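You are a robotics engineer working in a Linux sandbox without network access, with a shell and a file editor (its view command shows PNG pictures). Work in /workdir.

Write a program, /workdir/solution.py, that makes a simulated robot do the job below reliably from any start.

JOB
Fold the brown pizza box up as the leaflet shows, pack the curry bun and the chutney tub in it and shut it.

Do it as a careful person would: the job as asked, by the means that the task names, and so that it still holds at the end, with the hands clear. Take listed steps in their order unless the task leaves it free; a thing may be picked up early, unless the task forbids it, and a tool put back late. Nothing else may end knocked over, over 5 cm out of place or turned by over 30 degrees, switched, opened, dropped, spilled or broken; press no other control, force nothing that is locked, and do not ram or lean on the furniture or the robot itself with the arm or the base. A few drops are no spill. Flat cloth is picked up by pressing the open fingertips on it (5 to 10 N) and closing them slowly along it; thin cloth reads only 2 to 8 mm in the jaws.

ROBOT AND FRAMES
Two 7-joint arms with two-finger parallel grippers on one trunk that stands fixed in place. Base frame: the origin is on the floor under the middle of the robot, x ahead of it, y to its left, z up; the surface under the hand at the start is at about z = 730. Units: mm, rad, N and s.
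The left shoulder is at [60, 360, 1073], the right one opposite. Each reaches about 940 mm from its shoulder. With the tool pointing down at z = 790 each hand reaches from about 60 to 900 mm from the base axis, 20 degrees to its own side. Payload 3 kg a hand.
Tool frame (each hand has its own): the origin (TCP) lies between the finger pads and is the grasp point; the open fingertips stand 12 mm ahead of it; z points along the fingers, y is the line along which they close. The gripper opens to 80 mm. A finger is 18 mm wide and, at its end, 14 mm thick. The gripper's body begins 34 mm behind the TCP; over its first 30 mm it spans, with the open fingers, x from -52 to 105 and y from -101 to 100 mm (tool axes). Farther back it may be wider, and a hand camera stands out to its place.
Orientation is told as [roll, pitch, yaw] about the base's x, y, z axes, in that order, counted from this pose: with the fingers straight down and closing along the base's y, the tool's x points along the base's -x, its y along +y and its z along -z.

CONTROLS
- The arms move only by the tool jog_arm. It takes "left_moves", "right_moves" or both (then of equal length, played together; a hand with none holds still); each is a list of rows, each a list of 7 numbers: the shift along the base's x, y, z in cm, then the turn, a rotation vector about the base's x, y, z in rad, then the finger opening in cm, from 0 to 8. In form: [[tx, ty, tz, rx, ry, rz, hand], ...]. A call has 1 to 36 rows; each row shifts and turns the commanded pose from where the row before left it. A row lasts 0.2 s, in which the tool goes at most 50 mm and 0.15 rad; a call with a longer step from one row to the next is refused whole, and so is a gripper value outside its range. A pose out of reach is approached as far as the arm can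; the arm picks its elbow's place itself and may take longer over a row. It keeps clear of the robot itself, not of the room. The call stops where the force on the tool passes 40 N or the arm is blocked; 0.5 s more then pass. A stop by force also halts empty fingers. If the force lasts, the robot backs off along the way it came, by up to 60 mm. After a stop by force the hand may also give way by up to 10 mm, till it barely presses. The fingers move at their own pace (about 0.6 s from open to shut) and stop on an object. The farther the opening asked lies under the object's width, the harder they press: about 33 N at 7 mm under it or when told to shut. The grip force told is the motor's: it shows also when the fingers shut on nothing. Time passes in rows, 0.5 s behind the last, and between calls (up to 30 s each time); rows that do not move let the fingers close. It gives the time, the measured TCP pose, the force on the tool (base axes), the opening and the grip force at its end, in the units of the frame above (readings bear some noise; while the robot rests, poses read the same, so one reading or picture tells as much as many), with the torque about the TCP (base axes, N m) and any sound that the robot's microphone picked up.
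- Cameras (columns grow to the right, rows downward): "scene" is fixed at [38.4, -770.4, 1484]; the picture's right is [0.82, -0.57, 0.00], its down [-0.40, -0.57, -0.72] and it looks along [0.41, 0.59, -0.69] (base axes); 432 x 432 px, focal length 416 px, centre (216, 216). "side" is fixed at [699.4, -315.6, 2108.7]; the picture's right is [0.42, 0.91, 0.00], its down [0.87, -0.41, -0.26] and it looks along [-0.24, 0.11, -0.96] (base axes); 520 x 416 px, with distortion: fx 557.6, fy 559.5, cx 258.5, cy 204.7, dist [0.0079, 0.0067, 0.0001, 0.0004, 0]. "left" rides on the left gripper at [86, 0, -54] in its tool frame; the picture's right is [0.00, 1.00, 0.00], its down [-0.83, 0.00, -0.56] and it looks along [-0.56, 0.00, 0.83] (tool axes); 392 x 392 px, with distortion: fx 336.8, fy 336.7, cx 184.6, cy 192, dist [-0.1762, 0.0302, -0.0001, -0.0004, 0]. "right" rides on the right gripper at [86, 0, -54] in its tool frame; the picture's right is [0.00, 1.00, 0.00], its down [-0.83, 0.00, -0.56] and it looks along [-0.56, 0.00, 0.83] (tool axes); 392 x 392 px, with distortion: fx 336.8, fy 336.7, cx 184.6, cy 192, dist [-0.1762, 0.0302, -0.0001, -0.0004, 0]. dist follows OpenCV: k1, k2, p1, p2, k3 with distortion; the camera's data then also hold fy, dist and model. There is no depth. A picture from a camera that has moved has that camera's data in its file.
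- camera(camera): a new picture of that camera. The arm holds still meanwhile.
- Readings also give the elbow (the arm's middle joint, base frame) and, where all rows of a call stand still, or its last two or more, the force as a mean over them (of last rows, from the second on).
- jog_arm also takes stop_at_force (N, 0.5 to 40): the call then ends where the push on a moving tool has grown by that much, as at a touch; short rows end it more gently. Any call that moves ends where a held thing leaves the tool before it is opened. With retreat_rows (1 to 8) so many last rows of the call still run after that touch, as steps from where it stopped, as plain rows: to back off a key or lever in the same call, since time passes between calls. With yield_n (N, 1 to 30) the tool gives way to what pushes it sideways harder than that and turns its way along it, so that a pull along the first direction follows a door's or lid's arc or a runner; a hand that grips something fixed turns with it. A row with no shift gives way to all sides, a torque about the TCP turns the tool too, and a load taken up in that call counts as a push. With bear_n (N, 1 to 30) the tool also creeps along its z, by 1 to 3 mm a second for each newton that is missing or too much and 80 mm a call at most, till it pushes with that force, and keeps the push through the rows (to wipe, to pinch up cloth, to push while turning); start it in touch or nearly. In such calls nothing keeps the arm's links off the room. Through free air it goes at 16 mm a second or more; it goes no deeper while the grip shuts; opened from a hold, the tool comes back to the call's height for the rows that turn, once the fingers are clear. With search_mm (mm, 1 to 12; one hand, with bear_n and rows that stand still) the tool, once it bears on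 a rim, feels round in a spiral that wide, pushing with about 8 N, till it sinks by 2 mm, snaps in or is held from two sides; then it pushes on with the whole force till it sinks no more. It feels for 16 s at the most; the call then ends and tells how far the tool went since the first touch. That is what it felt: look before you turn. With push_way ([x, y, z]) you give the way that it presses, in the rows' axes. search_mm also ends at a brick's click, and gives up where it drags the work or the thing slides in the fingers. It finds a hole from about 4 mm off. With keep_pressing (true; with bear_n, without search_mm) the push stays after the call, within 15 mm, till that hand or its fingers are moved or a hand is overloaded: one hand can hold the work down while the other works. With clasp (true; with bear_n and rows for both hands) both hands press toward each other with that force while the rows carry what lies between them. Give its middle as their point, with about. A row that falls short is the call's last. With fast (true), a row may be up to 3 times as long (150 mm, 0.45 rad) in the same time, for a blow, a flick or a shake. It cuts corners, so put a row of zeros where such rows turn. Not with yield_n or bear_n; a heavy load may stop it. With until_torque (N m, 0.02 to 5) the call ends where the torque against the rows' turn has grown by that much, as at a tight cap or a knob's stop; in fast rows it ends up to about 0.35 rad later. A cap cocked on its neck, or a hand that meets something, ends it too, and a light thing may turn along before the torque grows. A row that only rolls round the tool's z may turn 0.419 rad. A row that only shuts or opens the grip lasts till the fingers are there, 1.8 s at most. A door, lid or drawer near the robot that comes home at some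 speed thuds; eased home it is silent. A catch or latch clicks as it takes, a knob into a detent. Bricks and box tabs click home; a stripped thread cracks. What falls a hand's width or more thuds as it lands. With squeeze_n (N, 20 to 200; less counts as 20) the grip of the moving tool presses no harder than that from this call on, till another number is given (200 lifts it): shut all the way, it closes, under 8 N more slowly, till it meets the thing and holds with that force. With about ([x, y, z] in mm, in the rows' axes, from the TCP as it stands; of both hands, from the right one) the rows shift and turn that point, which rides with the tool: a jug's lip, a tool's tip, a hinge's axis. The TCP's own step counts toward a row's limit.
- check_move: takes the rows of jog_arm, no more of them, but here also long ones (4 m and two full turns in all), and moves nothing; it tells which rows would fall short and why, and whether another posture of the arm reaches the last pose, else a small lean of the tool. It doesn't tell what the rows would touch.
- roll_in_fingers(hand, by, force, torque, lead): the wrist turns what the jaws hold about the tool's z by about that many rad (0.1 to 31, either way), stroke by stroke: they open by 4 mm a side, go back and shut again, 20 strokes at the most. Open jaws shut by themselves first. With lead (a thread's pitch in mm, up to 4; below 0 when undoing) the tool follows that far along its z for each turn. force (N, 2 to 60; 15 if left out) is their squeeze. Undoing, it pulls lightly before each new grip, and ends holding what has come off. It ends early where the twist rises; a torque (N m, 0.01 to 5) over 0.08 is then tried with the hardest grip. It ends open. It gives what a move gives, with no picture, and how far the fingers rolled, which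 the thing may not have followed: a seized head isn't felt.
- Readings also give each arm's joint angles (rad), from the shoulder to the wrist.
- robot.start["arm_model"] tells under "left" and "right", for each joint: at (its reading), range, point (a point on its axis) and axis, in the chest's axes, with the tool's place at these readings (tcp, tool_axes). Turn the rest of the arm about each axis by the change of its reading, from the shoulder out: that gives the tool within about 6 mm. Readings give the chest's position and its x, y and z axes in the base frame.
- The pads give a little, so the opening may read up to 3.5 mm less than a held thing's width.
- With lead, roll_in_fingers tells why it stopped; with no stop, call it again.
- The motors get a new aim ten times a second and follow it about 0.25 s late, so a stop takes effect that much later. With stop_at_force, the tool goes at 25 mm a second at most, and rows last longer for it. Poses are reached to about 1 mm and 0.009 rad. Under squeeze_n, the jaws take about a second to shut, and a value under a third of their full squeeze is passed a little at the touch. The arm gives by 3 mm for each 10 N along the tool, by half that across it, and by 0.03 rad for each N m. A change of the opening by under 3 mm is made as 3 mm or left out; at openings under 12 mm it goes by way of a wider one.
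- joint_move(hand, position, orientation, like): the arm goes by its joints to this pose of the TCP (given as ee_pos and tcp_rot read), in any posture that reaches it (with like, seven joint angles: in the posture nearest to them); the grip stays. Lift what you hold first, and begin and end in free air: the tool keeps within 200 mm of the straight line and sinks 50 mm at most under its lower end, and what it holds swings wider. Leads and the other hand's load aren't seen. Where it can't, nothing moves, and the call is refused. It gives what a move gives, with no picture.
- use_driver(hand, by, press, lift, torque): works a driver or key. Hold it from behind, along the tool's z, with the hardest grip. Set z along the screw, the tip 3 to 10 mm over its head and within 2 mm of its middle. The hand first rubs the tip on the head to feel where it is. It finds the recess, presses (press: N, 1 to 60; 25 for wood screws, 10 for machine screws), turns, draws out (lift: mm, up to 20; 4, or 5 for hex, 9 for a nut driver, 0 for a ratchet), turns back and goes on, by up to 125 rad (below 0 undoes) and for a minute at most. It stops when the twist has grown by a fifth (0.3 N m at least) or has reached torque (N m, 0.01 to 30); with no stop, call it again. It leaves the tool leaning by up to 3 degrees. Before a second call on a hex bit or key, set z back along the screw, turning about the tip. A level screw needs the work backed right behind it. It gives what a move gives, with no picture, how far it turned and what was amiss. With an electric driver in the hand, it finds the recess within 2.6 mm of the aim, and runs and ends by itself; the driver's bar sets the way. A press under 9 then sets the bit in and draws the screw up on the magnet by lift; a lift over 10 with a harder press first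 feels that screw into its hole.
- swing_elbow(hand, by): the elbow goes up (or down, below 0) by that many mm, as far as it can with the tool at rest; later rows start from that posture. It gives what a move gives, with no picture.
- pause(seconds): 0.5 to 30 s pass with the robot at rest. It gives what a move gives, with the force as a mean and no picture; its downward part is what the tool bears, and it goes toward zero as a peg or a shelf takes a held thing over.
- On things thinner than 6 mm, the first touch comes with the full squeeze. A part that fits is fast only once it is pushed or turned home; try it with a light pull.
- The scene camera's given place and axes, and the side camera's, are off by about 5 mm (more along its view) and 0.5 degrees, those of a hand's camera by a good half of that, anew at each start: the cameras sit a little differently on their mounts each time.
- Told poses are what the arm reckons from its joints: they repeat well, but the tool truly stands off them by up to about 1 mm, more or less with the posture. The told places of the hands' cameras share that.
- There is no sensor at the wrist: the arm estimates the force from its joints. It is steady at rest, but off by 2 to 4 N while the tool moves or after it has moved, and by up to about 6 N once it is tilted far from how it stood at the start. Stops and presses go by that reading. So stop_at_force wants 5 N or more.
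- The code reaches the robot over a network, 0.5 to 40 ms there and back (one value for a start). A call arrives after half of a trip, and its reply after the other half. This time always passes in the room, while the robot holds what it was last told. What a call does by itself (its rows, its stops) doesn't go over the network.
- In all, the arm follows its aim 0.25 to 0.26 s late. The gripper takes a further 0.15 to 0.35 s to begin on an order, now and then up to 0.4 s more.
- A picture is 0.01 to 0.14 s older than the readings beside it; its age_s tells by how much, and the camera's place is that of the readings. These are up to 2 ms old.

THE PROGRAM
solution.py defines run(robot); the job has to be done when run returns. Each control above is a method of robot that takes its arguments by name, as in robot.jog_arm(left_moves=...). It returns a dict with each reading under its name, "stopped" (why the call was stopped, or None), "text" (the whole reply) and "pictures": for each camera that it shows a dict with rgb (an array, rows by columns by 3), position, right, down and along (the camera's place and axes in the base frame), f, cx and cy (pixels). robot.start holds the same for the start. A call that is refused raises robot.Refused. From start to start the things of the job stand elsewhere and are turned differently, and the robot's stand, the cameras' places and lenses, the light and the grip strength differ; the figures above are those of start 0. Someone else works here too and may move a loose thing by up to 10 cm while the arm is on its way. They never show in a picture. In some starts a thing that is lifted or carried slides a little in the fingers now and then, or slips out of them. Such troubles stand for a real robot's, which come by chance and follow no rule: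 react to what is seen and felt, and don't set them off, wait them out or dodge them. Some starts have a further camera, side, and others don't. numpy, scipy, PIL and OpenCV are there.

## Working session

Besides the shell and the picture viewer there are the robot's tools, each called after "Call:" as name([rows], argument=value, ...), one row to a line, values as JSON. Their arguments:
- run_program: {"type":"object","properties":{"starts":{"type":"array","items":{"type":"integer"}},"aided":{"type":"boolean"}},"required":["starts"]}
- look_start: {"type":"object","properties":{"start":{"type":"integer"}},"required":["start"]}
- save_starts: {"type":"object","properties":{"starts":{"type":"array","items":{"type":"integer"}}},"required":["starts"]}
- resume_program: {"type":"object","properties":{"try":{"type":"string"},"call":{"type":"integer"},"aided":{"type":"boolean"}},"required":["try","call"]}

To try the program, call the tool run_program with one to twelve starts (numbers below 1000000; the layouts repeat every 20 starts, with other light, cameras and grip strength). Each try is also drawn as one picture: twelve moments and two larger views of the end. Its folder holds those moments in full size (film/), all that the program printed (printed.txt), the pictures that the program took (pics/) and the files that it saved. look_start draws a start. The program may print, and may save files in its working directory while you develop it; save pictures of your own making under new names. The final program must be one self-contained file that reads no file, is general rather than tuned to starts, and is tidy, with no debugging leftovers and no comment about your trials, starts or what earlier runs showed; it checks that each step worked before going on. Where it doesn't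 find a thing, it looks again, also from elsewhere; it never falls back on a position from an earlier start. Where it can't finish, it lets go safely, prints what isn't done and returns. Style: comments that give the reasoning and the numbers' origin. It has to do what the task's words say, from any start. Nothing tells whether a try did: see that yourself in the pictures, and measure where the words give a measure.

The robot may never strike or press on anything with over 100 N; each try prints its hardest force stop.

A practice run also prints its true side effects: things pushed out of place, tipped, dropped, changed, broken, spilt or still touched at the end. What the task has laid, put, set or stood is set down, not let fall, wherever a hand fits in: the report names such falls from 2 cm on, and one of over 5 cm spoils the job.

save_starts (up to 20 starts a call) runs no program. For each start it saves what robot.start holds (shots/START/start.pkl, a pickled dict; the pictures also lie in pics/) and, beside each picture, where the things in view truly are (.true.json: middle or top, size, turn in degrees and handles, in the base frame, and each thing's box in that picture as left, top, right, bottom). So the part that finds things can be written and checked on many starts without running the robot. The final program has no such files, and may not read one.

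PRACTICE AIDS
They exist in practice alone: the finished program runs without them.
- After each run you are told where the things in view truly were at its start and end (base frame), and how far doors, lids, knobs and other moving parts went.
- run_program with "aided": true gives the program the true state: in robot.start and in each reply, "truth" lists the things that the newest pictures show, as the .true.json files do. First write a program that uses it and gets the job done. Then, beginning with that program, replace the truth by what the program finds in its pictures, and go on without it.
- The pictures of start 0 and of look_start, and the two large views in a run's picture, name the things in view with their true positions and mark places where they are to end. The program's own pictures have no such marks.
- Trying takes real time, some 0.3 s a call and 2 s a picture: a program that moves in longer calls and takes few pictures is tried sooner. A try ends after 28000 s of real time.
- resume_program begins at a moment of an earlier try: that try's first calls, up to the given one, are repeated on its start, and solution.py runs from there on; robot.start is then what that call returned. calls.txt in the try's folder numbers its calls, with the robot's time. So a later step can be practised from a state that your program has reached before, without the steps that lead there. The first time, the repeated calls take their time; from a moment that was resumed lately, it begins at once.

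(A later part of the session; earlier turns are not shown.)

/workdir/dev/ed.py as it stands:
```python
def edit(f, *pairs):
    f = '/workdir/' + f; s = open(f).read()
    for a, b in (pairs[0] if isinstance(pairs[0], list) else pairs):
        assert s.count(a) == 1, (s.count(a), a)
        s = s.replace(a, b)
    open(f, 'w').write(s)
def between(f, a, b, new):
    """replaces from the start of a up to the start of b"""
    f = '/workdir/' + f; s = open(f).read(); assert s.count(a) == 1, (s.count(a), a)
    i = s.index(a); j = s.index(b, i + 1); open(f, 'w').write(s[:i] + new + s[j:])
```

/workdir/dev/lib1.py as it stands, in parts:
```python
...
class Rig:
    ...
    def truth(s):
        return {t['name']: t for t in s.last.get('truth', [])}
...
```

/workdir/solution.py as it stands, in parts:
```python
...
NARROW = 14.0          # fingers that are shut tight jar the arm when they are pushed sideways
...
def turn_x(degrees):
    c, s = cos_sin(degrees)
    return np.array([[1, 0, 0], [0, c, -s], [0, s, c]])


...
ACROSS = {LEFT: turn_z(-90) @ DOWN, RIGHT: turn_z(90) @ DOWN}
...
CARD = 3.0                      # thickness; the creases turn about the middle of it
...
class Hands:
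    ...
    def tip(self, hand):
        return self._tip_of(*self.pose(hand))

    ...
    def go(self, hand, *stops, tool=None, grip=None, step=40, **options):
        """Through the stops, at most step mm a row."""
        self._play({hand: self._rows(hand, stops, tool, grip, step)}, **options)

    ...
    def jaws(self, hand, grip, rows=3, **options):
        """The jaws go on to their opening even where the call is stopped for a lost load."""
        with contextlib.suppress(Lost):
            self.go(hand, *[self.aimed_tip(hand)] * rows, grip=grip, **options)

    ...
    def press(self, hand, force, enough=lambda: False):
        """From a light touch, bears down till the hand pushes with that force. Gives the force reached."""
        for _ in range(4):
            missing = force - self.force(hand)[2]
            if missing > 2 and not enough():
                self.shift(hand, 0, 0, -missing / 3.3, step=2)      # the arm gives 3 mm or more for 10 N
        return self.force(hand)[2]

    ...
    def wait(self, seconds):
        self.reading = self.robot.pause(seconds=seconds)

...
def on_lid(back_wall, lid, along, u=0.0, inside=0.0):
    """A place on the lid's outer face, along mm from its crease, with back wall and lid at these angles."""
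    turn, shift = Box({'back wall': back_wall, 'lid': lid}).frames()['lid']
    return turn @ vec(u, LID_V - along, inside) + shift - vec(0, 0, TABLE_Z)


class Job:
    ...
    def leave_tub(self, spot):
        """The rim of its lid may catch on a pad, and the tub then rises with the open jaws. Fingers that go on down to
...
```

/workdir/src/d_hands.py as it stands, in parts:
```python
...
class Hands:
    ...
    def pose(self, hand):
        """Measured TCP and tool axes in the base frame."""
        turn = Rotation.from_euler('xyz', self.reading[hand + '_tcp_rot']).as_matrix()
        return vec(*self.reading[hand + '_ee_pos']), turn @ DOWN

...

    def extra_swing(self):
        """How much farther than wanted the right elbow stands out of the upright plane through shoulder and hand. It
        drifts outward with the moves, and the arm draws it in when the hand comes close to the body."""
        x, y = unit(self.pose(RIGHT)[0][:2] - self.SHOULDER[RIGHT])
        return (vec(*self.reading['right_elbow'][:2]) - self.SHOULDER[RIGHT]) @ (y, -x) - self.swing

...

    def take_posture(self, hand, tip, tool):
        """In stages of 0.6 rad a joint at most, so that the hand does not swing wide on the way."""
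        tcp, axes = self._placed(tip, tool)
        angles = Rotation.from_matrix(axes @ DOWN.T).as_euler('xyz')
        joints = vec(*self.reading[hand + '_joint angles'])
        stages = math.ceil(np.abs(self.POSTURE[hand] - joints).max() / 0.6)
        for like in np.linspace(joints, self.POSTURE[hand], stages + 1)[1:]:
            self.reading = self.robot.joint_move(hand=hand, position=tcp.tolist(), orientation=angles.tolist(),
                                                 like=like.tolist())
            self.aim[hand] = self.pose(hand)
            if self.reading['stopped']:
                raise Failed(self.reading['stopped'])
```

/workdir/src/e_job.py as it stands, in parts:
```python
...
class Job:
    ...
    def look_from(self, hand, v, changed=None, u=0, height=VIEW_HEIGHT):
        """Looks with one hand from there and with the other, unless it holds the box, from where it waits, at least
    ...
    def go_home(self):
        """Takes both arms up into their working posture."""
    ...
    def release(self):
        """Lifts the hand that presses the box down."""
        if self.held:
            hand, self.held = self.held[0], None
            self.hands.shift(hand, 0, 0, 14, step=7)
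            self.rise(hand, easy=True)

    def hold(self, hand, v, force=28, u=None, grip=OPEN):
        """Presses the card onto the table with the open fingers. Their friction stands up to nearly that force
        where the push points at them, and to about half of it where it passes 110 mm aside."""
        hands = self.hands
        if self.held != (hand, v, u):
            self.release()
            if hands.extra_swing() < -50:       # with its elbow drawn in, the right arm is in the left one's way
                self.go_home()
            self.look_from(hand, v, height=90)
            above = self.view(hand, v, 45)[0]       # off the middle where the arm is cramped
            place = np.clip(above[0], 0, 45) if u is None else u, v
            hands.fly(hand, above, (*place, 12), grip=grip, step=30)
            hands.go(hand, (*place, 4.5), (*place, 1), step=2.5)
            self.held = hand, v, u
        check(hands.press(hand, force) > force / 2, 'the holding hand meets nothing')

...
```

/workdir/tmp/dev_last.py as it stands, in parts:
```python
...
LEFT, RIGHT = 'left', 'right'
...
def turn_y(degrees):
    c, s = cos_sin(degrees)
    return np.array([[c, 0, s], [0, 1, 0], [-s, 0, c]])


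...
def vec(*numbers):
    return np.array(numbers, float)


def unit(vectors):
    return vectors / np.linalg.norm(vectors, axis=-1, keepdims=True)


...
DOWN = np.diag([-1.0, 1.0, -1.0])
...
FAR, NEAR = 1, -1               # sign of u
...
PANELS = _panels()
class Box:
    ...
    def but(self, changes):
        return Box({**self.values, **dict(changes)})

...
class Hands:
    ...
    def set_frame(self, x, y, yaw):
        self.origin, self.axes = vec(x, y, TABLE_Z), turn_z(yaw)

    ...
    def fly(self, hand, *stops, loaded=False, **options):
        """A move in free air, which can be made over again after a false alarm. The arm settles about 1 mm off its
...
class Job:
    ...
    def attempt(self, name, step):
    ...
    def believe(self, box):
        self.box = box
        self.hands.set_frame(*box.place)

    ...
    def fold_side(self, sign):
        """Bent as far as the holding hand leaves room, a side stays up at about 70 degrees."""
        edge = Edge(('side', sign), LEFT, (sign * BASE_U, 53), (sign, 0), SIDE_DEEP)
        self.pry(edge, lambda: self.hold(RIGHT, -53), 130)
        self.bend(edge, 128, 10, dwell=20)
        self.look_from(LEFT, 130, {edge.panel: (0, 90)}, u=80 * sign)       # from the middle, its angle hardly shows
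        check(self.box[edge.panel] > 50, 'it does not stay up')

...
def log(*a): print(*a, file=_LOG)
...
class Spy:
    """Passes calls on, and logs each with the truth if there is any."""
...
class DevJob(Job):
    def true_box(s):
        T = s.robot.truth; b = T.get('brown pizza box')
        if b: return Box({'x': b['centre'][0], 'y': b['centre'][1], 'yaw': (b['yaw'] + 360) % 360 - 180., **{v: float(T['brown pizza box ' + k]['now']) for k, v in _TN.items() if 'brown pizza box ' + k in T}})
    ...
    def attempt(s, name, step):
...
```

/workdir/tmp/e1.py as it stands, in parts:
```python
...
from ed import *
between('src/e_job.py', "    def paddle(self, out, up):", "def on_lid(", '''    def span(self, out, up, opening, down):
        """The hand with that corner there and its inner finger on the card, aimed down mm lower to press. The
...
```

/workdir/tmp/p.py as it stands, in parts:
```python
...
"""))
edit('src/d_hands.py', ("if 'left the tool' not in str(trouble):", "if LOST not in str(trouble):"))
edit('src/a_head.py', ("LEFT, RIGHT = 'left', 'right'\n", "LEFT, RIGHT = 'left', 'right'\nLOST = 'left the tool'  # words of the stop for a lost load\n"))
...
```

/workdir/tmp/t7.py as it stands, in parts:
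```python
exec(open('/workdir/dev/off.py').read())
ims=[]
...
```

```bash
cd /workdir && cat > tmp/e2.py <<'E'
import sys; sys.path.insert(0,'/workdir/dev')
from ed import *
between('src/d_hands.py', "    def extra_swing(self):", "    def take_posture(self", '''    def elbow_swing(self, hand):
        """How far the elbow stands outward of the upright plane through shoulder and hand."""
        x, y = unit(self.pose(hand)[0][:2] - self.SHOULDER[hand])
        outward = (y, -x) if hand == RIGHT else (-y, x)
        return (vec(*self.reading[hand + '_elbow'][:2]) - self.SHOULDER[hand]) @ outward

    def cramped(self):
        """An arm draws its elbow in when the hand comes close to the body, and may stay so, in the other arm's way."""
        return self.elbow_swing(LEFT) < 0 or self.elbow_swing(RIGHT) < self.swing - 50

    def limit_swing(self):
        """The right elbow drifts outward with the moves, and is lifted back: the cameras do not see what stands in the
        room on that side."""
        if self.elbow_swing(RIGHT) > self.swing + 10:
            rise = math.sqrt(max(self.ELBOW_ARM ** 2 - self.elbow_swing(RIGHT) ** 2, 100 ** 2))
            wanted_rise = math.sqrt(self.ELBOW_ARM ** 2 - self.swing ** 2)
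            self.reading = self.robot.swing_elbow(hand=RIGHT, by=wanted_rise - rise)
            self.aim[RIGHT] = self.pose(RIGHT)

''')
edit('src/e_job.py', [
("""            if hands.extra_swing() < -50:       # with its elbow drawn in, the right arm is in the left one's way
""", """            if hands.cramped():
"""),
("""        self.release()
        if self.box['front wall'] < 75:
""", """        self.release()
        if self.hands.cramped():
            self.go_home()
            self.look_from(LEFT, 170)
        if self.box['front wall'] < 75:
""")])
E
python3 tmp/e2.py; grep -n extra_swing src/* dev/*.py; awk 'length>120' src/*.py; ls -S pics tmp/*.png | head -30; ls start0/pics
```

```text
tmp/scenes0.png
tmp/scenes1.png
tmp/ov.png
tmp/s0.png
tmp/a.png
tmp/r022.png
tmp/b.png
tmp/r020.png

pics:
000_left.json
000_left.png
000_right.json
000_right.png
000_scene.json
000_scene.png
000_side.json
000_side.png
```

```bash
cd /workdir && cat > tmp/probe_t.py <<'E'

def run(robot):
    spy = Spy(robot); job = DevJob(spy); spy.hands = H = job.hands; spy.fits = []; job.skip = False; job.stop = False
    for c in ('left', 'right'):
        job.cameras[c].gains = np.ones(3)
        spy.camera(camera=c)
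    job.believe(job.true_box().but({k: 0.0 for k in PANELS if k != ('side', NEAR)}))
    job.room = np.zeros((0, 2)), 280
    log('swings', H.elbow_swing(LEFT), H.elbow_swing(RIGHT), H.cramped())
    job.attempt('far side', lambda: job.fold_side(FAR))
    log('swings', H.elbow_swing(LEFT), H.elbow_swing(RIGHT), H.cramped())
    job.release(); job.go_home(); H.set_frame(0, 0, 0)
    H.fly(RIGHT, (480, -370, 250)); H.fly(LEFT, (470, 60, 250))
    H.fly(RIGHT, (480, -370, 250), tool=DOWN); H.fly(RIGHT, (560, -167, 220), tool=turn_y(-30) @ DOWN)
    robot.camera(camera='right'); robot.camera(camera='scene')
E
./mk extra=tmp/probe_t.py
```

```text
(no output)
```

Call:
resume_program(try="105_start119", call=120, aided=true)

```text
start 119: the program ran to its end; ended at 262 s after 44 calls; force stops 1, the hardest at 40 N; side effects: none; picture: runs/108_start119/film.png
truly, at the start (base frame, mm): brown pizza box middle [424.0, -155.0, 731.0], turned -152.0 degrees; curry bun middle [517.0, 104.0, 757.0], turned -110.0 degrees; brown pizza box inside top [425.0, -156.0, 733.0], turned -152.0 degrees; chutney tub middle [414.0, 142.0, 756.0], turned -110.0 degrees; brown pizza box lid middle [529.0, -350.0, 731.0], turned to 0.0 degrees (shut 90.0, open 0.0); serving board middle [480.0, 118.0, 736.0], turned -110.0 degrees; brown pizza box back wall middle [478.0, -255.0, 731.0], turned to -0.0 degrees (shut 90.0, open 0.0); brown pizza box left lid wing middle [617.0, -305.0, 731.0], turned to 0.0 degrees (shut 90.0, open 0.0); brown pizza box right lid wing middle [444.0, -399.0, 731.0], turned to 0.0 degrees (shut 90.0, open 0.0); brown pizza box left back ear middle [573.0, -203.0, 731.0], turned to 0.0 degrees (shut 90.0, open 0.0); brown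 pizza box lid flap middle [579.0, -441.0, 731.0], turned to 0.0 degrees (shut 90.0, open 0.0); brown pizza box right back ear middle [383.0, -305.0, 731.0], turned to 0.0 degrees (shut 90.0, open 0.0); brown pizza box left front ear middle [464.0, -2.0, 731.0], turned to -0.0 degrees (shut 90.0, open 0.0); pizza box leaflet middle [762.0, -167.0, 863.0], turned -89.0 degrees; brown pizza box left side middle [519.0, -103.0, 731.0], turned to 0.0 degrees (shut 90.0, open 0.0); brown pizza box right side middle [329.0, -206.0, 731.0], turned to 0.0 degrees (shut 90.0, open 0.0)
truly, at the end (base frame, mm): brown pizza box middle [437.0, -197.0, 731.0], turned -178.0 degrees; curry bun middle [517.0, 104.0, 757.0], turned -110.0 degrees; brown pizza box inside top [437.0, -199.0, 733.0], turned -178.0 degrees; chutney tub middle [414.0, 142.0, 756.0], turned -110.0 degrees; brown pizza box left side middle [530.0, -195.0, 752.0], turned to 72.0 degrees (shut 90.0, open 0.0); brown pizza box left front ear middle [527.0, -79.0, 752.0], turned to 0.3 degrees (shut 90.0, open 0.0); pizza box leaflet middle [762.0, -167.0, 863.0], turned -89.0 degrees; brown pizza box left back ear middle [533.0, -307.0, 752.0], turned to 0.2 degrees (shut 90.0, open 0.0); serving board middle [480.0, 118.0, 736.0], turned -110.0 degrees; brown pizza box front wall middle [434.0, -84.0, 732.0], turned to 0.3 degrees (shut 90.0, open 0.0); brown pizza box inner wall middle [432.0, -34.0, 732.0], turned to -0.0 degrees (shut 90.0, open 0.0); brown pizza box wall top middle [433.0, -59.0, 732.0], turned to -0.0 degrees (shut 90.0, open 0.0); brown pizza box back wall middle [440.0, -310.0, 732.0], turned to 0.1 degrees (shut 90.0, open 0.0); brown pizza box right side middle [342.0, -200.0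, 751.0], turned to 67.3 degrees (shut 90.0, open 0.0); brown pizza box right front ear middle [339.0, -84.0, 751.0], turned to 0.0 degrees (shut 90.0, open 0.0); brown pizza box right back ear middle [345.0, -312.0, 751.0], turned to 0.3 degrees (shut 90.0, open 0.0)
truly, parts that move: brown pizza box lid turns from 90 (shut) to 0 (open) degrees: 0 at the start, -0.3 to 0.2 on the way, -0.2 at the end; brown pizza box back wall turns from 90 (shut) to 0 (open) degrees: -0 at the start, -0.3 to 0.3 on the way, 0.1 at the end; brown pizza box left lid wing turns from 90 (shut) to 0 (open) degrees: 0 at the start, 0 to 0 on the way, 0 at the end; brown pizza box right lid wing turns from 90 (shut) to 0 (open) degrees: 0 at the start, 0 to 0 on the way, 0 at the end; brown pizza box left back ear turns from 90 (shut) to 0 (open) degrees: 0 at the start, 0 to 0.3 on the way, 0.2 at the end; brown pizza box lid flap turns from 90 (shut) to 0 (open) degrees: 0 at the start, 0 to 0 on the way, 0 at the end; brown pizza box right back ear turns from 90 (shut) to 0 (open) degrees: 0 at the start, 0 to 0.4 on the way, 0.3 at the end; brown pizza box left front ear turns from 90 (shut) to 0 (open) degrees: -0 at the start, -0 to 0.3 on the way, 0.3 at the end
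```

```bash
cd /workdir && cp tmp/final_v2.py solution.py; cat runs/108_start119/log.txt runs/108_start119/printed.txt | cut -c1-170; ls runs/108_start119/pics/*.png
```

```text
[1]  cam left Rs=67 box<439 -198 732 0/0> bun<517 104 757 -110/0> tub<414 142 756 -110/0>
[2]  cam right
swings -125.02600954107515 229.18193742624433 True
== far side t=185 elbows [array([  80.,  144., 1317.]), array([  17., -588., 1303.])]
[3] go_home L(440.2 -86.2 200.0) F(-0 -0 1) R(440.5 -497.0 200.7) F(1 -1 -0) ELBOW -583
[4] go_home L(454.1 -14.2 199.3) F(-1 -0 0) R(459.9 -433.7 199.2) F(0 1 0) board<480 118 736 -110/0>
[5] go_home L(469.9 61.8 200.6) F(-0 1 0) R(480.2 -369.0 200.2) F(1 -1 0)
[6] take_posture L(469.7 60.1 200.2) F(0 0 -1)
[7] take_posture L(469.5 59.7 200.4) F(-0 -0 0)
[8] take_posture R(479.7 -370.0 199.9) F(1 -2 -2)
[9] look_from L(0.2 170.1 169.8) F(-1 -0 1) R(-0.8 -52.6 89.7) F(2 -3 0)
[10] picture cam right
[11] picture cam left
    fit 0.81 0.2s err(-2.1 2.1 -0.2) Rs 61/67
[12] hold R(1.5 -53.1 12.4) F(1 -1 -1)
[13] hold R(-0.1 -52.9 3.0) F(0 -3 9)
[14] press R(-0.1 -52.8 2.8) F(-2 -6 25)
[15] press R(-0.1 -52.8 2.8) F(-2 -6 28)
[16] descend L(96.9 53.6 9.9) F(-1 1 1) R(0.0 -52.8 2.8) F(1 -4 27)
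[17] drag_up L(95.9 53.5 2.3) F(-0 1 3) R(0.0 -52.8 2.8) F(0 -4 27)
[18] drag_up L(89.9 54.4 2.3) F(10 1 2) R(-0.4 -52.4 2.8) F(-2 -4 28)
[19] drag_up L(87.6 55.8 2.3) F(12 2 1) R(-1.7 -52.0 2.7) F(-6 -4 28) box<437 -197 731 1/0>
[20] drag_up L(86.1 56.3 2.1) F(15 2 1) R(-2.3 -51.9 3.1) F(-9 -5 30)
[21] drag_up L(66.4 53.1 29.6) F(-1 -1 -0) R(-2.1 -51.4 3.1) F(-7 -3 28) Ls=7 box<435 -197 731 2/0>
[22] drag_up L(99.6 53.1 37.5) F(-1 0 1) R(-1.7 -51.5 2.9) F(-6 -3 29)
[23] rise L(99.4 53.6 75.2) F(-1 -0 0) R(-1.4 -51.5 2.9) F(-5 -2 27)
[24] look_from L(0.9 128.7 169.8) F(-1 0 1) R(-1.2 -51.4 2.9) F(-5 -2 28)
[25] picture cam left
    fit 0.96 0.2s err(-1.5 2.7 0.2) Ls 10/7 Rs 60/67
[26] descend L(97.8 52.8 10.6) F(-3 -1 0) R(-0.1 -52.9 2.8) F(-4 -2 28) box<437 -197 731 1/0>
[27] bend L(30.4 54.1 32.6) F(8 -2 2) g79.9/1.0N R(-0.6 -52.5 2.8) F(-6 -1 28) Ls=122
[28] wait R(-0.5 -52.4 2.8) F(-5 -0 28)
[29] bend L(86.0 53.8 75.2) F(-1 0 0) R(-0.2 -52.5 2.8) F(-4 0 27) Ls=72
[30] look_from L(79.6 131.0 169.0) F(-1 -1 0) R(-0.1 -52.5 2.8) F(-4 -1 27)
[31] picture cam left
    fit 0.89 0.3s err(-2.5 4.2 -0.3) Ls 69/72 Rs 60/67
swings 122.78563479859379 230.87316726346128 False
[32] release R(1.6 -57.8 7.0) F(1 -1 -2)
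[33] rise R(1.1 -57.7 74.6) F(1 -1 -1)
[34] go_home L(511.3 -61.6 199.9) F(-1 0 -1) R(436.3 -248.9 200.1) F(1 -0 -2)
[35] go_home L(490.7 -1.4 201.0) F(-1 0 -1) R(458.2 -309.8 199.7) F(1 -1 -1)
[36] go_home L(469.8 60.4 199.8) F(-1 1 0) R(480.5 -369.9 199.3) F(3 -1 -1)
[37] take_posture L(469.6 59.5 200.2) F(-0 -0 0)
[38] take_posture R(479.8 -370.6 199.6) F(1 -2 -0)
[39]  R(480.2 -369.9 250.8) F(1 -2 0)
[40]  L(471.0 60.4 250.0) F(-1 -1 -1)
[41]  R(480.3 -369.8 249.1) F(1 -0 2)
[42]  R(559.9 -167.0 219.9) F(0 -1 1) leaf<762 -167 863 -89/0>
runs/108_start119/pics/146_right.png
runs/108_start119/pics/147_left.png
runs/108_start119/pics/148_right.png
runs/108_start119/pics/157_right.png
runs/108_start119/pics/158_left.png
runs/108_start119/pics/174_left.png
runs/108_start119/pics/181_left.png
runs/108_start119/pics/194_right.png
runs/108_start119/pics/195_scene.png
```

```bash
cd /workdir && python3 - <<'E'
import cv2, numpy as np
a=cv2.imread('runs/108_start119/pics/194_right.png')
b=cv2.imread('runs/108_start119/pics/195_scene.png')[60:300,192:432]
cv2.imwrite('tmp/ov.png', np.hstack([cv2.resize(cv2.rotate(a,cv2.ROTATE_180),(900,900),interpolation=cv2.INTER_CUBIC), cv2.resize(b,(900,900),interpolation=cv2.INTER_CUBIC)]))
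E
```

```text
(no output)
```

View /workdir/tmp/ov.png

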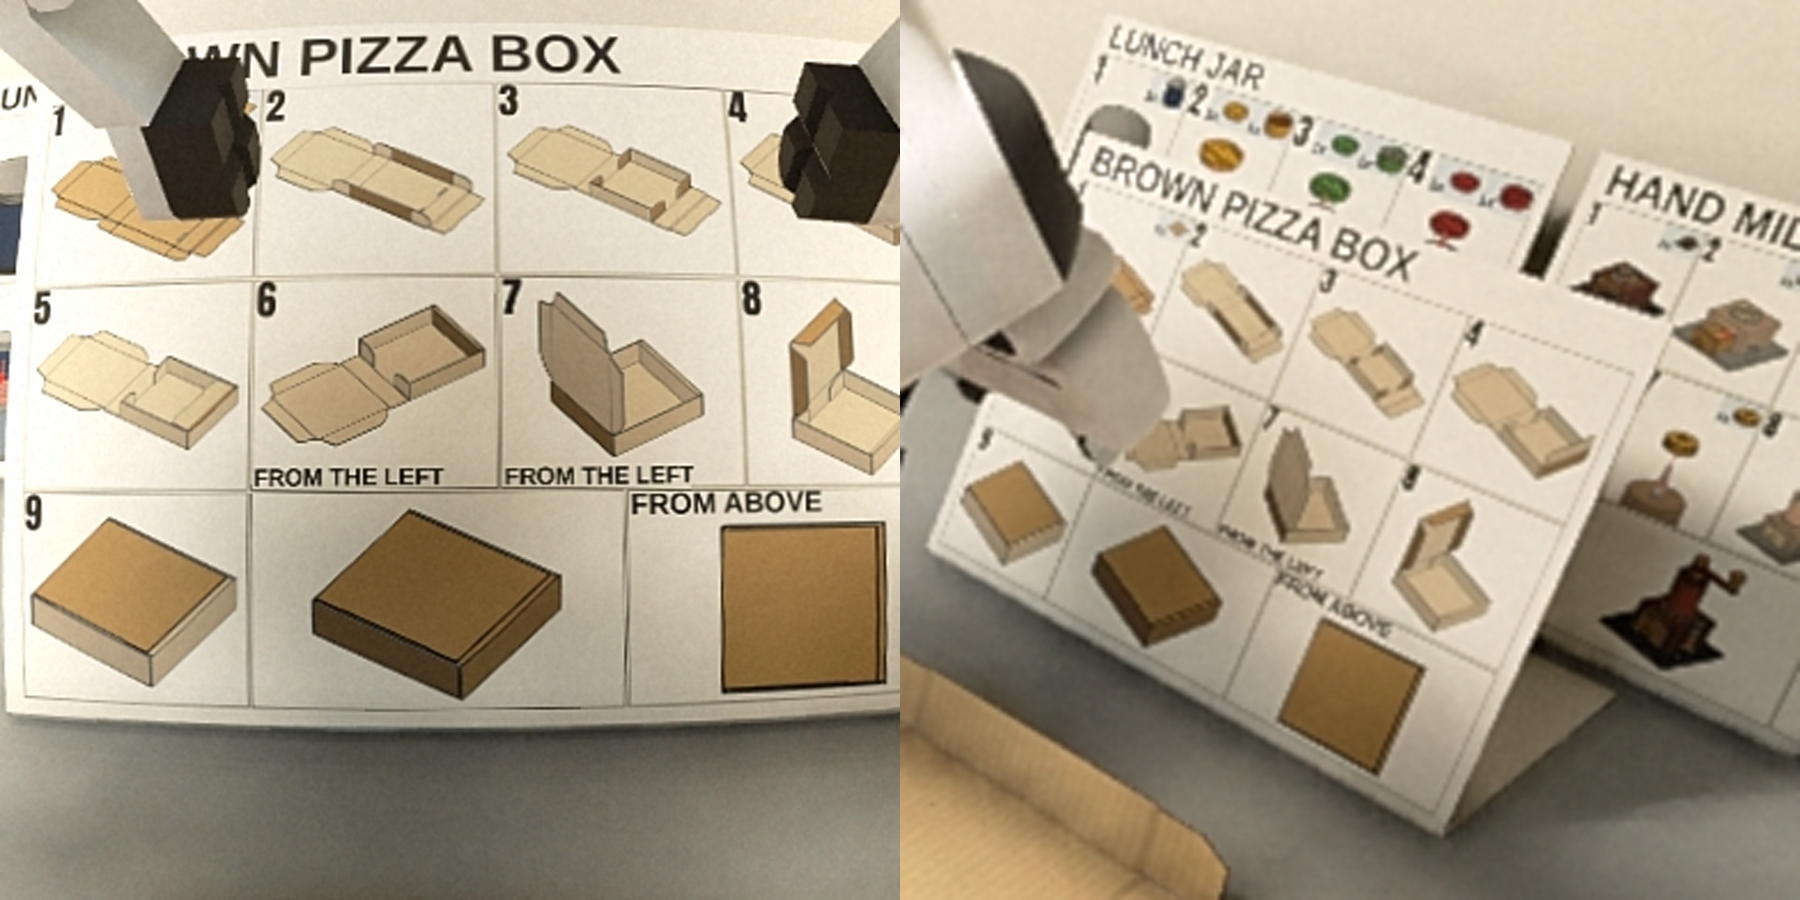

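```bash
cd /workdir && ./mk final && cp solution.py tmp/final_v3.py && cp -r src tmp/src_bak10 && cat > tmp/probe_t.py <<'E'

def run(robot):
    spy = Spy(robot); job = DevJob(spy); spy.hands = H = job.hands; spy.fits = []; job.skip = False; job.stop = False
    H.grip[LEFT] = 41
    for c in ('left', 'right'):
        job.cameras[c].gains = np.ones(3)
    H.jaws(LEFT, 62, rows=4)
    job.leave_tub(vec(*H.tip(LEFT)[:2], CARD))
    H.set_frame(441, -74, 0)
    H.fly(LEFT, (40, -5, 90), ((0, 62, 90), ACROSS[LEFT]), (0, 62, 12)); H.go(LEFT, (0, 62, 4.5), (0, 62, 1), step=2.5); H.press(LEFT, 20)
    def at(a, up=0): return on_lid(a, 0, 70, 0, CARD + up), turn_x(-0.5 * a) @ ACROSS[RIGHT]
    H.fly(RIGHT, at(42, 70), at(42, 10), grip=NARROW)
    for dwell in (0, 10, 30, 30):
        H.go(RIGHT, *[at(a) for a in range(40, -1, -5)], step=10)
        if dwell: H.wait(dwell)
        spy.camera(camera='right')
        H.go(RIGHT, *[at(a) for a in range(5, 45, 5)], at(42, 30), step=10)
        spy.camera(camera='right'); spy.camera(camera='scene')
        log('   after', dwell, [spy.truth['brown pizza box ' + k]['now'] for k in ('back wall', 'lid')])
        H.wait(10); spy.camera(camera='right')
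        log('   10 s later', [spy.truth['brown pizza box ' + k]['now'] for k in ('back wall', 'lid')])
E
./mk extra=tmp/probe_t.py
```

```text
(no output)
```

Call:
resume_program(try="100_start109", call=391, aided=true)

```text
start 109: the program crashed; ended at 746 s after 7 calls; force stops 1, the hardest at 46 N; side effects: none; picture: runs/109_start109/film.png
truly, at the start (base frame, mm): brown pizza box middle [463.0, -157.0, 731.0], turned 177.0 degrees; curry bun middle [523.0, 164.0, 757.0], turned -74.0 degrees; brown pizza box inside top [463.0, -158.0, 733.0], turned 177.0 degrees; chutney tub middle [418.0, 134.0, 756.0], turned -74.0 degrees; serving board middle [485.0, 153.0, 736.0], turned -74.0 degrees; pizza box leaflet middle [732.0, -244.0, 863.0], turned -98.0 degrees; brown pizza box inner wall middle [472.0, 6.0, 731.0], turned to 0.0 degrees (shut 90.0, open 0.0); brown pizza box wall top middle [470.0, -19.0, 731.0], turned to 0.0 degrees (shut 90.0, open 0.0); brown pizza box left back ear middle [565.0, -275.0, 731.0], turned to 0.0 degrees (shut 90.0, open 0.0); brown pizza box left side middle [571.0, -162.0, 731.0], turned to 0.0 degrees (shut 90.0, open 0.0); brown pizza box front wall middle [469.0, -44.0, 731.0], turned to -0.0 degrees (shut 90.0, open 0.0); brown pizza box back wall middle [457.0, -270.0, 731.0], turned to -0.0 degrees (shut 90.0, open 0.0); brown pizza box left front ear middle [577.0, -47.0, 731.0], turned to -0.0 degrees (shut 90.0, open 0.0); brown pizza box left lid wing middle [550.0, -386.0, 731.0], turned to 0.0 degrees (shut 90.0, open 0.0); brown pizza box right front ear middle [361.0, -36.0, 731.0], turned to -0.0 degrees (shut 90.0, open 0.0); brown pizza box lid middle [452.0, -378.0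, 731.0], turned to 0.0 degrees (shut 90.0, open 0.0)
truly, at the end (base frame, mm): brown pizza box middle [438.0, -72.0, 731.0], turned -180.0 degrees; curry bun middle [410.0, -72.0, 748.0], turned -179.0 degrees; brown pizza box inside top [438.0, -74.0, 733.0], turned -180.0 degrees; chutney tub middle [477.0, -86.0, 747.0], turned -76.0 degrees; brown pizza box wall top middle [437.0, 17.0, 775.0], turned to 79.6 degrees (shut 90.0, open 0.0); brown pizza box inner wall middle [437.0, 13.0, 755.0], turned to 99.3 degrees (shut 90.0, open 0.0); brown pizza box left front ear middle [497.0, 17.0, 754.0], turned to 89.6 degrees (shut 90.0, open 0.0); brown pizza box right front ear middle [378.0, 16.0, 754.0], turned to 89.5 degrees (shut 90.0, open 0.0); brown pizza box lid flap middle [439.0, -339.0, 868.0], turned to 69.1 degrees (shut 90.0, open 0.0); brown pizza box left side middle [525.0, -71.0, 753.0], turned to 88.5 degrees (shut 90.0, open 0.0); brown pizza box right side middle [351.0, -72.0, 753.0], turned to 88.6 degrees (shut 90.0, open 0.0); brown pizza box left back ear middle [501.0, -157.0, 754.0], turned to 96.1 degrees (shut 90.0, open 0.0); brown pizza box right back ear middle [375.0, -157.0, 753.0], turned to 97.3 degrees (shut 90.0, open 0.0); brown pizza box back wall middle [438.0, -181.0, 744.0], turned to 35.4 degrees (shut 90.0, open 0.0); serving board middle [485.0, 153.0, 736.0], turned -74.0 degrees; brown pizza box lid middle [439.0, -271.0, 804.0], turned to -2.1 degrees (shut 90.0, open 0.0)
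truly, parts that move: brown pizza box inner wall turns from 90 (shut) to 0 (open) degrees: 0 at the start, 0 to 99.4 on the way, 99.3 at the end; brown pizza box wall top turns from 90 (shut) to 0 (open) degrees: 0 at the start, 0 to 79.6 on the way, 79.6 at the end; brown pizza box left back ear turns from 90 (shut) to 0 (open) degrees: 0 at the start, 0 to 96.1 on the way, 96.1 at the end; brown pizza box left side turns from 90 (shut) to 0 (open) degrees: 0 at the start, 0 to 88.5 on the way, 88.5 at the end; brown pizza box front wall turns from 90 (shut) to 0 (open) degrees: -0 at the start, -0 to -0 on the way, -0 at the end; brown pizza box back wall turns from 90 (shut) to 0 (open) degrees: -0 at the start, -0 to 41.9 on the way, 35.4 at the end; brown pizza box left front ear turns from 90 (shut) to 0 (open) degrees: -0 at the start, -0 to 89.6 on the way, 89.6 at the end; brown pizza box left lid wing turns from 90 (shut) to 0 (open) degrees: 0 at the start, 0 to 90.4 on the way, 90.4 at the end
Traceback (most recent call last):
  File "solution.py", line 1581, in run
    H.fly(LEFT, (40, -5, 90), ((0, 62, 90), ACROSS[LEFT]), (0, 62, 12)); H.go(LEFT, (0, 62, 4.5), (0, 62, 1), step=2.5); H.press(LEFT, 20)
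    ~~~~~^^^^^^^^^^^^^^^^^^^^^^^^^^^^^^^^^^^^^^^^^^^^^^^^^^^^^^^^^^^^^^
  File "solution.py", line 638, in fly
    self.go(hand, *stops, **options)
    ~~~~~~~^^^^^^^^^^^^^^^^^^^^^^^^^
  File "solution.py", line 630, in go
    self._play({hand: self._rows(hand, stops, tool, grip, step)}, **options)
    ~~~~~~~~~~^^^^^^^^^^^^^^^^^^^^^^^^^^^^^^^^^^^^^^^^^^^^^^^^^^^^^^^^^^^^^^
  File "solution.py", line 621, in _play
    raise (Lost if 'left the tool' in trouble else Failed)(trouble)
<run_path>.Failed: stopped in row 27 (left hand): the force on the tool passed its limit at 46 N (the readings are from after the stop); the commanded pose is now the measured one
```

```bash
cd /workdir && cp tmp/final_v2.py solution.py; cat runs/109_start109/log.txt runs/109_start109/printed.txt | cut -c1-170
```

```text
[1]  L(481.1 -80.6 9.9) F(0 -1 2) Ls=88 Rs=89 Rfe=90 Lbe=96 Rbe=97 wt=80 iw=99 bw=42 Lw=90 Rw=97 fl=69 box<441 -74 731 0/0> bun<416 -77 748 -179/0> tub<481 -90 748 -75/0>
[2] leave_tub L(481.6 -80.5 3.4) F(0 1 5)
[3] leave_tub L(481.1 -80.1 3.7) F(0 1 4)
[4] picture cam left
[5] leave_tub L(481.3 -79.8 22.8) F(0 -0 -0)
[6] picture cam left
[7]  L(8.5 59.8 43.5) F(2 -0 2) bw=35 box<438 -72 731 0/0> bun<410 -72 748 -179/0> tub<477 -86 747 -76/0> board<485 153 736 -74/0> STOP stopped in row 27 (left hand): the
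Traceback (most recent call last):
  File "solution.py", line 1581, in run
    H.fly(LEFT, (40, -5, 90), ((0, 62, 90), ACROSS[LEFT]), (0, 62, 12)); H.go(LEFT, (0, 62, 4.5), (0, 62, 1), step=2.5); H.press(LEFT, 20)
    ~~~~~^^^^^^^^^^^^^^^^^^^^^^^^^^^^^^^^^^^^^^^^^^^^^^^^^^^^^^^^^^^^^^
  File "solution.py", line 638, in fly
    self.go(hand, *stops, **options)
    ~~~~~~~^^^^^^^^^^^^^^^^^^^^^^^^^
  File "solution.py", line 630, in go
    self._play({hand: self._rows(hand, stops, tool, grip, step)}, **options)
    ~~~~~~~~~~^^^^^^^^^^^^^^^^^^^^^^^^^^^^^^^^^^^^^^^^^^^^^^^^^^^^^^^^^^^^^^
  File "solution.py", line 621, in _play
    raise (Lost if 'left the tool' in trouble else Failed)(trouble)
<run_path>.Failed: stopped in row 27 (left hand): the force on the tool passed its limit at 46 N (the readings are from after the stop); the commanded pose is now the mea
```

```bash
cd /workdir && ls && ls tmp | head -80 && diff <(cat src/*.py) tmp/final_v3.py | head; cat mk; wc -l src/*.py; cat tmp/probe_t.py
```

```text
dev
lg
mk
pics
pv
runs
shots
sm
solution.py
src
start0
tmp
a.png
b.png
bitebase.py
dev_last.py
e1.py
e2.py
extra.py
final_v1.py
final_v2.py
final_v3.py
lockbase.py
log.txt
mos.py
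ov.png
ov.py
p.py
probe_j.py
probe_s.py
probe_t.py
r.py
r020.png
r022.png
reach.py
reach2.py
s0.png
scenes0.png
scenes1.png
src_bak1
src_bak10
src_bak2
src_bak3
src_bak4
src_bak5
src_bak6
src_bak7
src_bak8
src_bak9
study.py
study2.py
study3.py
study4.py
study5.py
study6.py
study7.py
sw.py
t1.py
t10.py
t11.py
t12.py
t2.py
t3.py
t4.py
t5.py
t6.py
t7.py
t8.py
t9.py
tab.py
top.py
v1.py
v2.py
v3.py
v4.py
v5.py
#!/usr/bin/env python3
"""mk final | mk [trust=1] [until=word] [tries=n] [run=057_start4 after=word] [extra=file]"""
import sys, glob, pickle, base64, os
os.chdir('/workdir')
src = ''.join(open(f).read() for f in sorted(glob.glob('src/*.py')))
if sys.argv[1:] != ['final']:
    o = dict(a.split('=') for a in sys.argv[1:])
    src += open('dev/wrap.py').read() + f"TRUST = {o.get('trust', 0)}; UNTIL = {o.get('until', '').replace('_', ' ')!r}; TRIES = {o.get('tries', 0)}\n"
    if 'run' in o:
        d = sorted(glob.glob(f"runs/{o['run']}*"))[0]; f, = glob.glob(f"{d}/state_*{o['after']}*.pkl"); b = open(f, 'rb').read()
        print('resume', d[5:], 'call', pickle.loads(b)['n'])
        src += f'STATE = _pickle.loads(_b64.b64decode({base64.b64encode(b)!r}))\n'
    else: src += 'STATE = None\n'
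    src += open('dev/devjob.py').read()
    if 'extra' in o: src += open(o['extra']).read()
open('solution.py', 'w').write(src); compile(src, 'solution.py', 'exec')
   82 src/a_head.py
  119 src/b_box.py
  260 src/c_sight.py
   61 src/c_things.py
  192 src/d_hands.py
  738 src/e_job.py
 1452 total

def run(robot):
    spy = Spy(robot); job = DevJob(spy); spy.hands = H = job.hands; spy.fits = []; job.skip = False; job.stop = False
    H.grip[LEFT] = 41
    for c in ('left', 'right'):
        job.cameras[c].gains = np.ones(3)
    H.jaws(LEFT, 62, rows=4)
    job.leave_tub(vec(*H.tip(LEFT)[:2], CARD))
    H.set_frame(441, -74, 0)
    H.fly(LEFT, (40, -5, 90), ((0, 62, 90), ACROSS[LEFT]), (0, 62, 12)); H.go(LEFT, (0, 62, 4.5), (0, 62, 1), step=2.5); H.press(LEFT, 20)
    def at(a, up=0): return on_lid(a, 0, 70, 0, CARD + up), turn_x(-0.5 * a) @ ACROSS[RIGHT]
    H.fly(RIGHT, at(42, 70), at(42, 10), grip=NARROW)
    for dwell in (0, 10, 30, 30):
        H.go(RIGHT, *[at(a) for a in range(40, -1, -5)], step=10)
        if dwell: H.wait(dwell)
        spy.camera(camera='right')
        H.go(RIGHT, *[at(a) for a in range(5, 45, 5)], at(42, 30), step=10)
        spy.camera(camera='right'); spy.camera(camera='scene')
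        log('   after', dwell, [spy.truth['brown pizza box ' + k]['now'] for k in ('back wall', 'lid')])
        H.wait(10); spy.camera(camera='right')
        log('   10 s later', [spy.truth['brown pizza box ' + k]['now'] for k in ('back wall', 'lid')])
```

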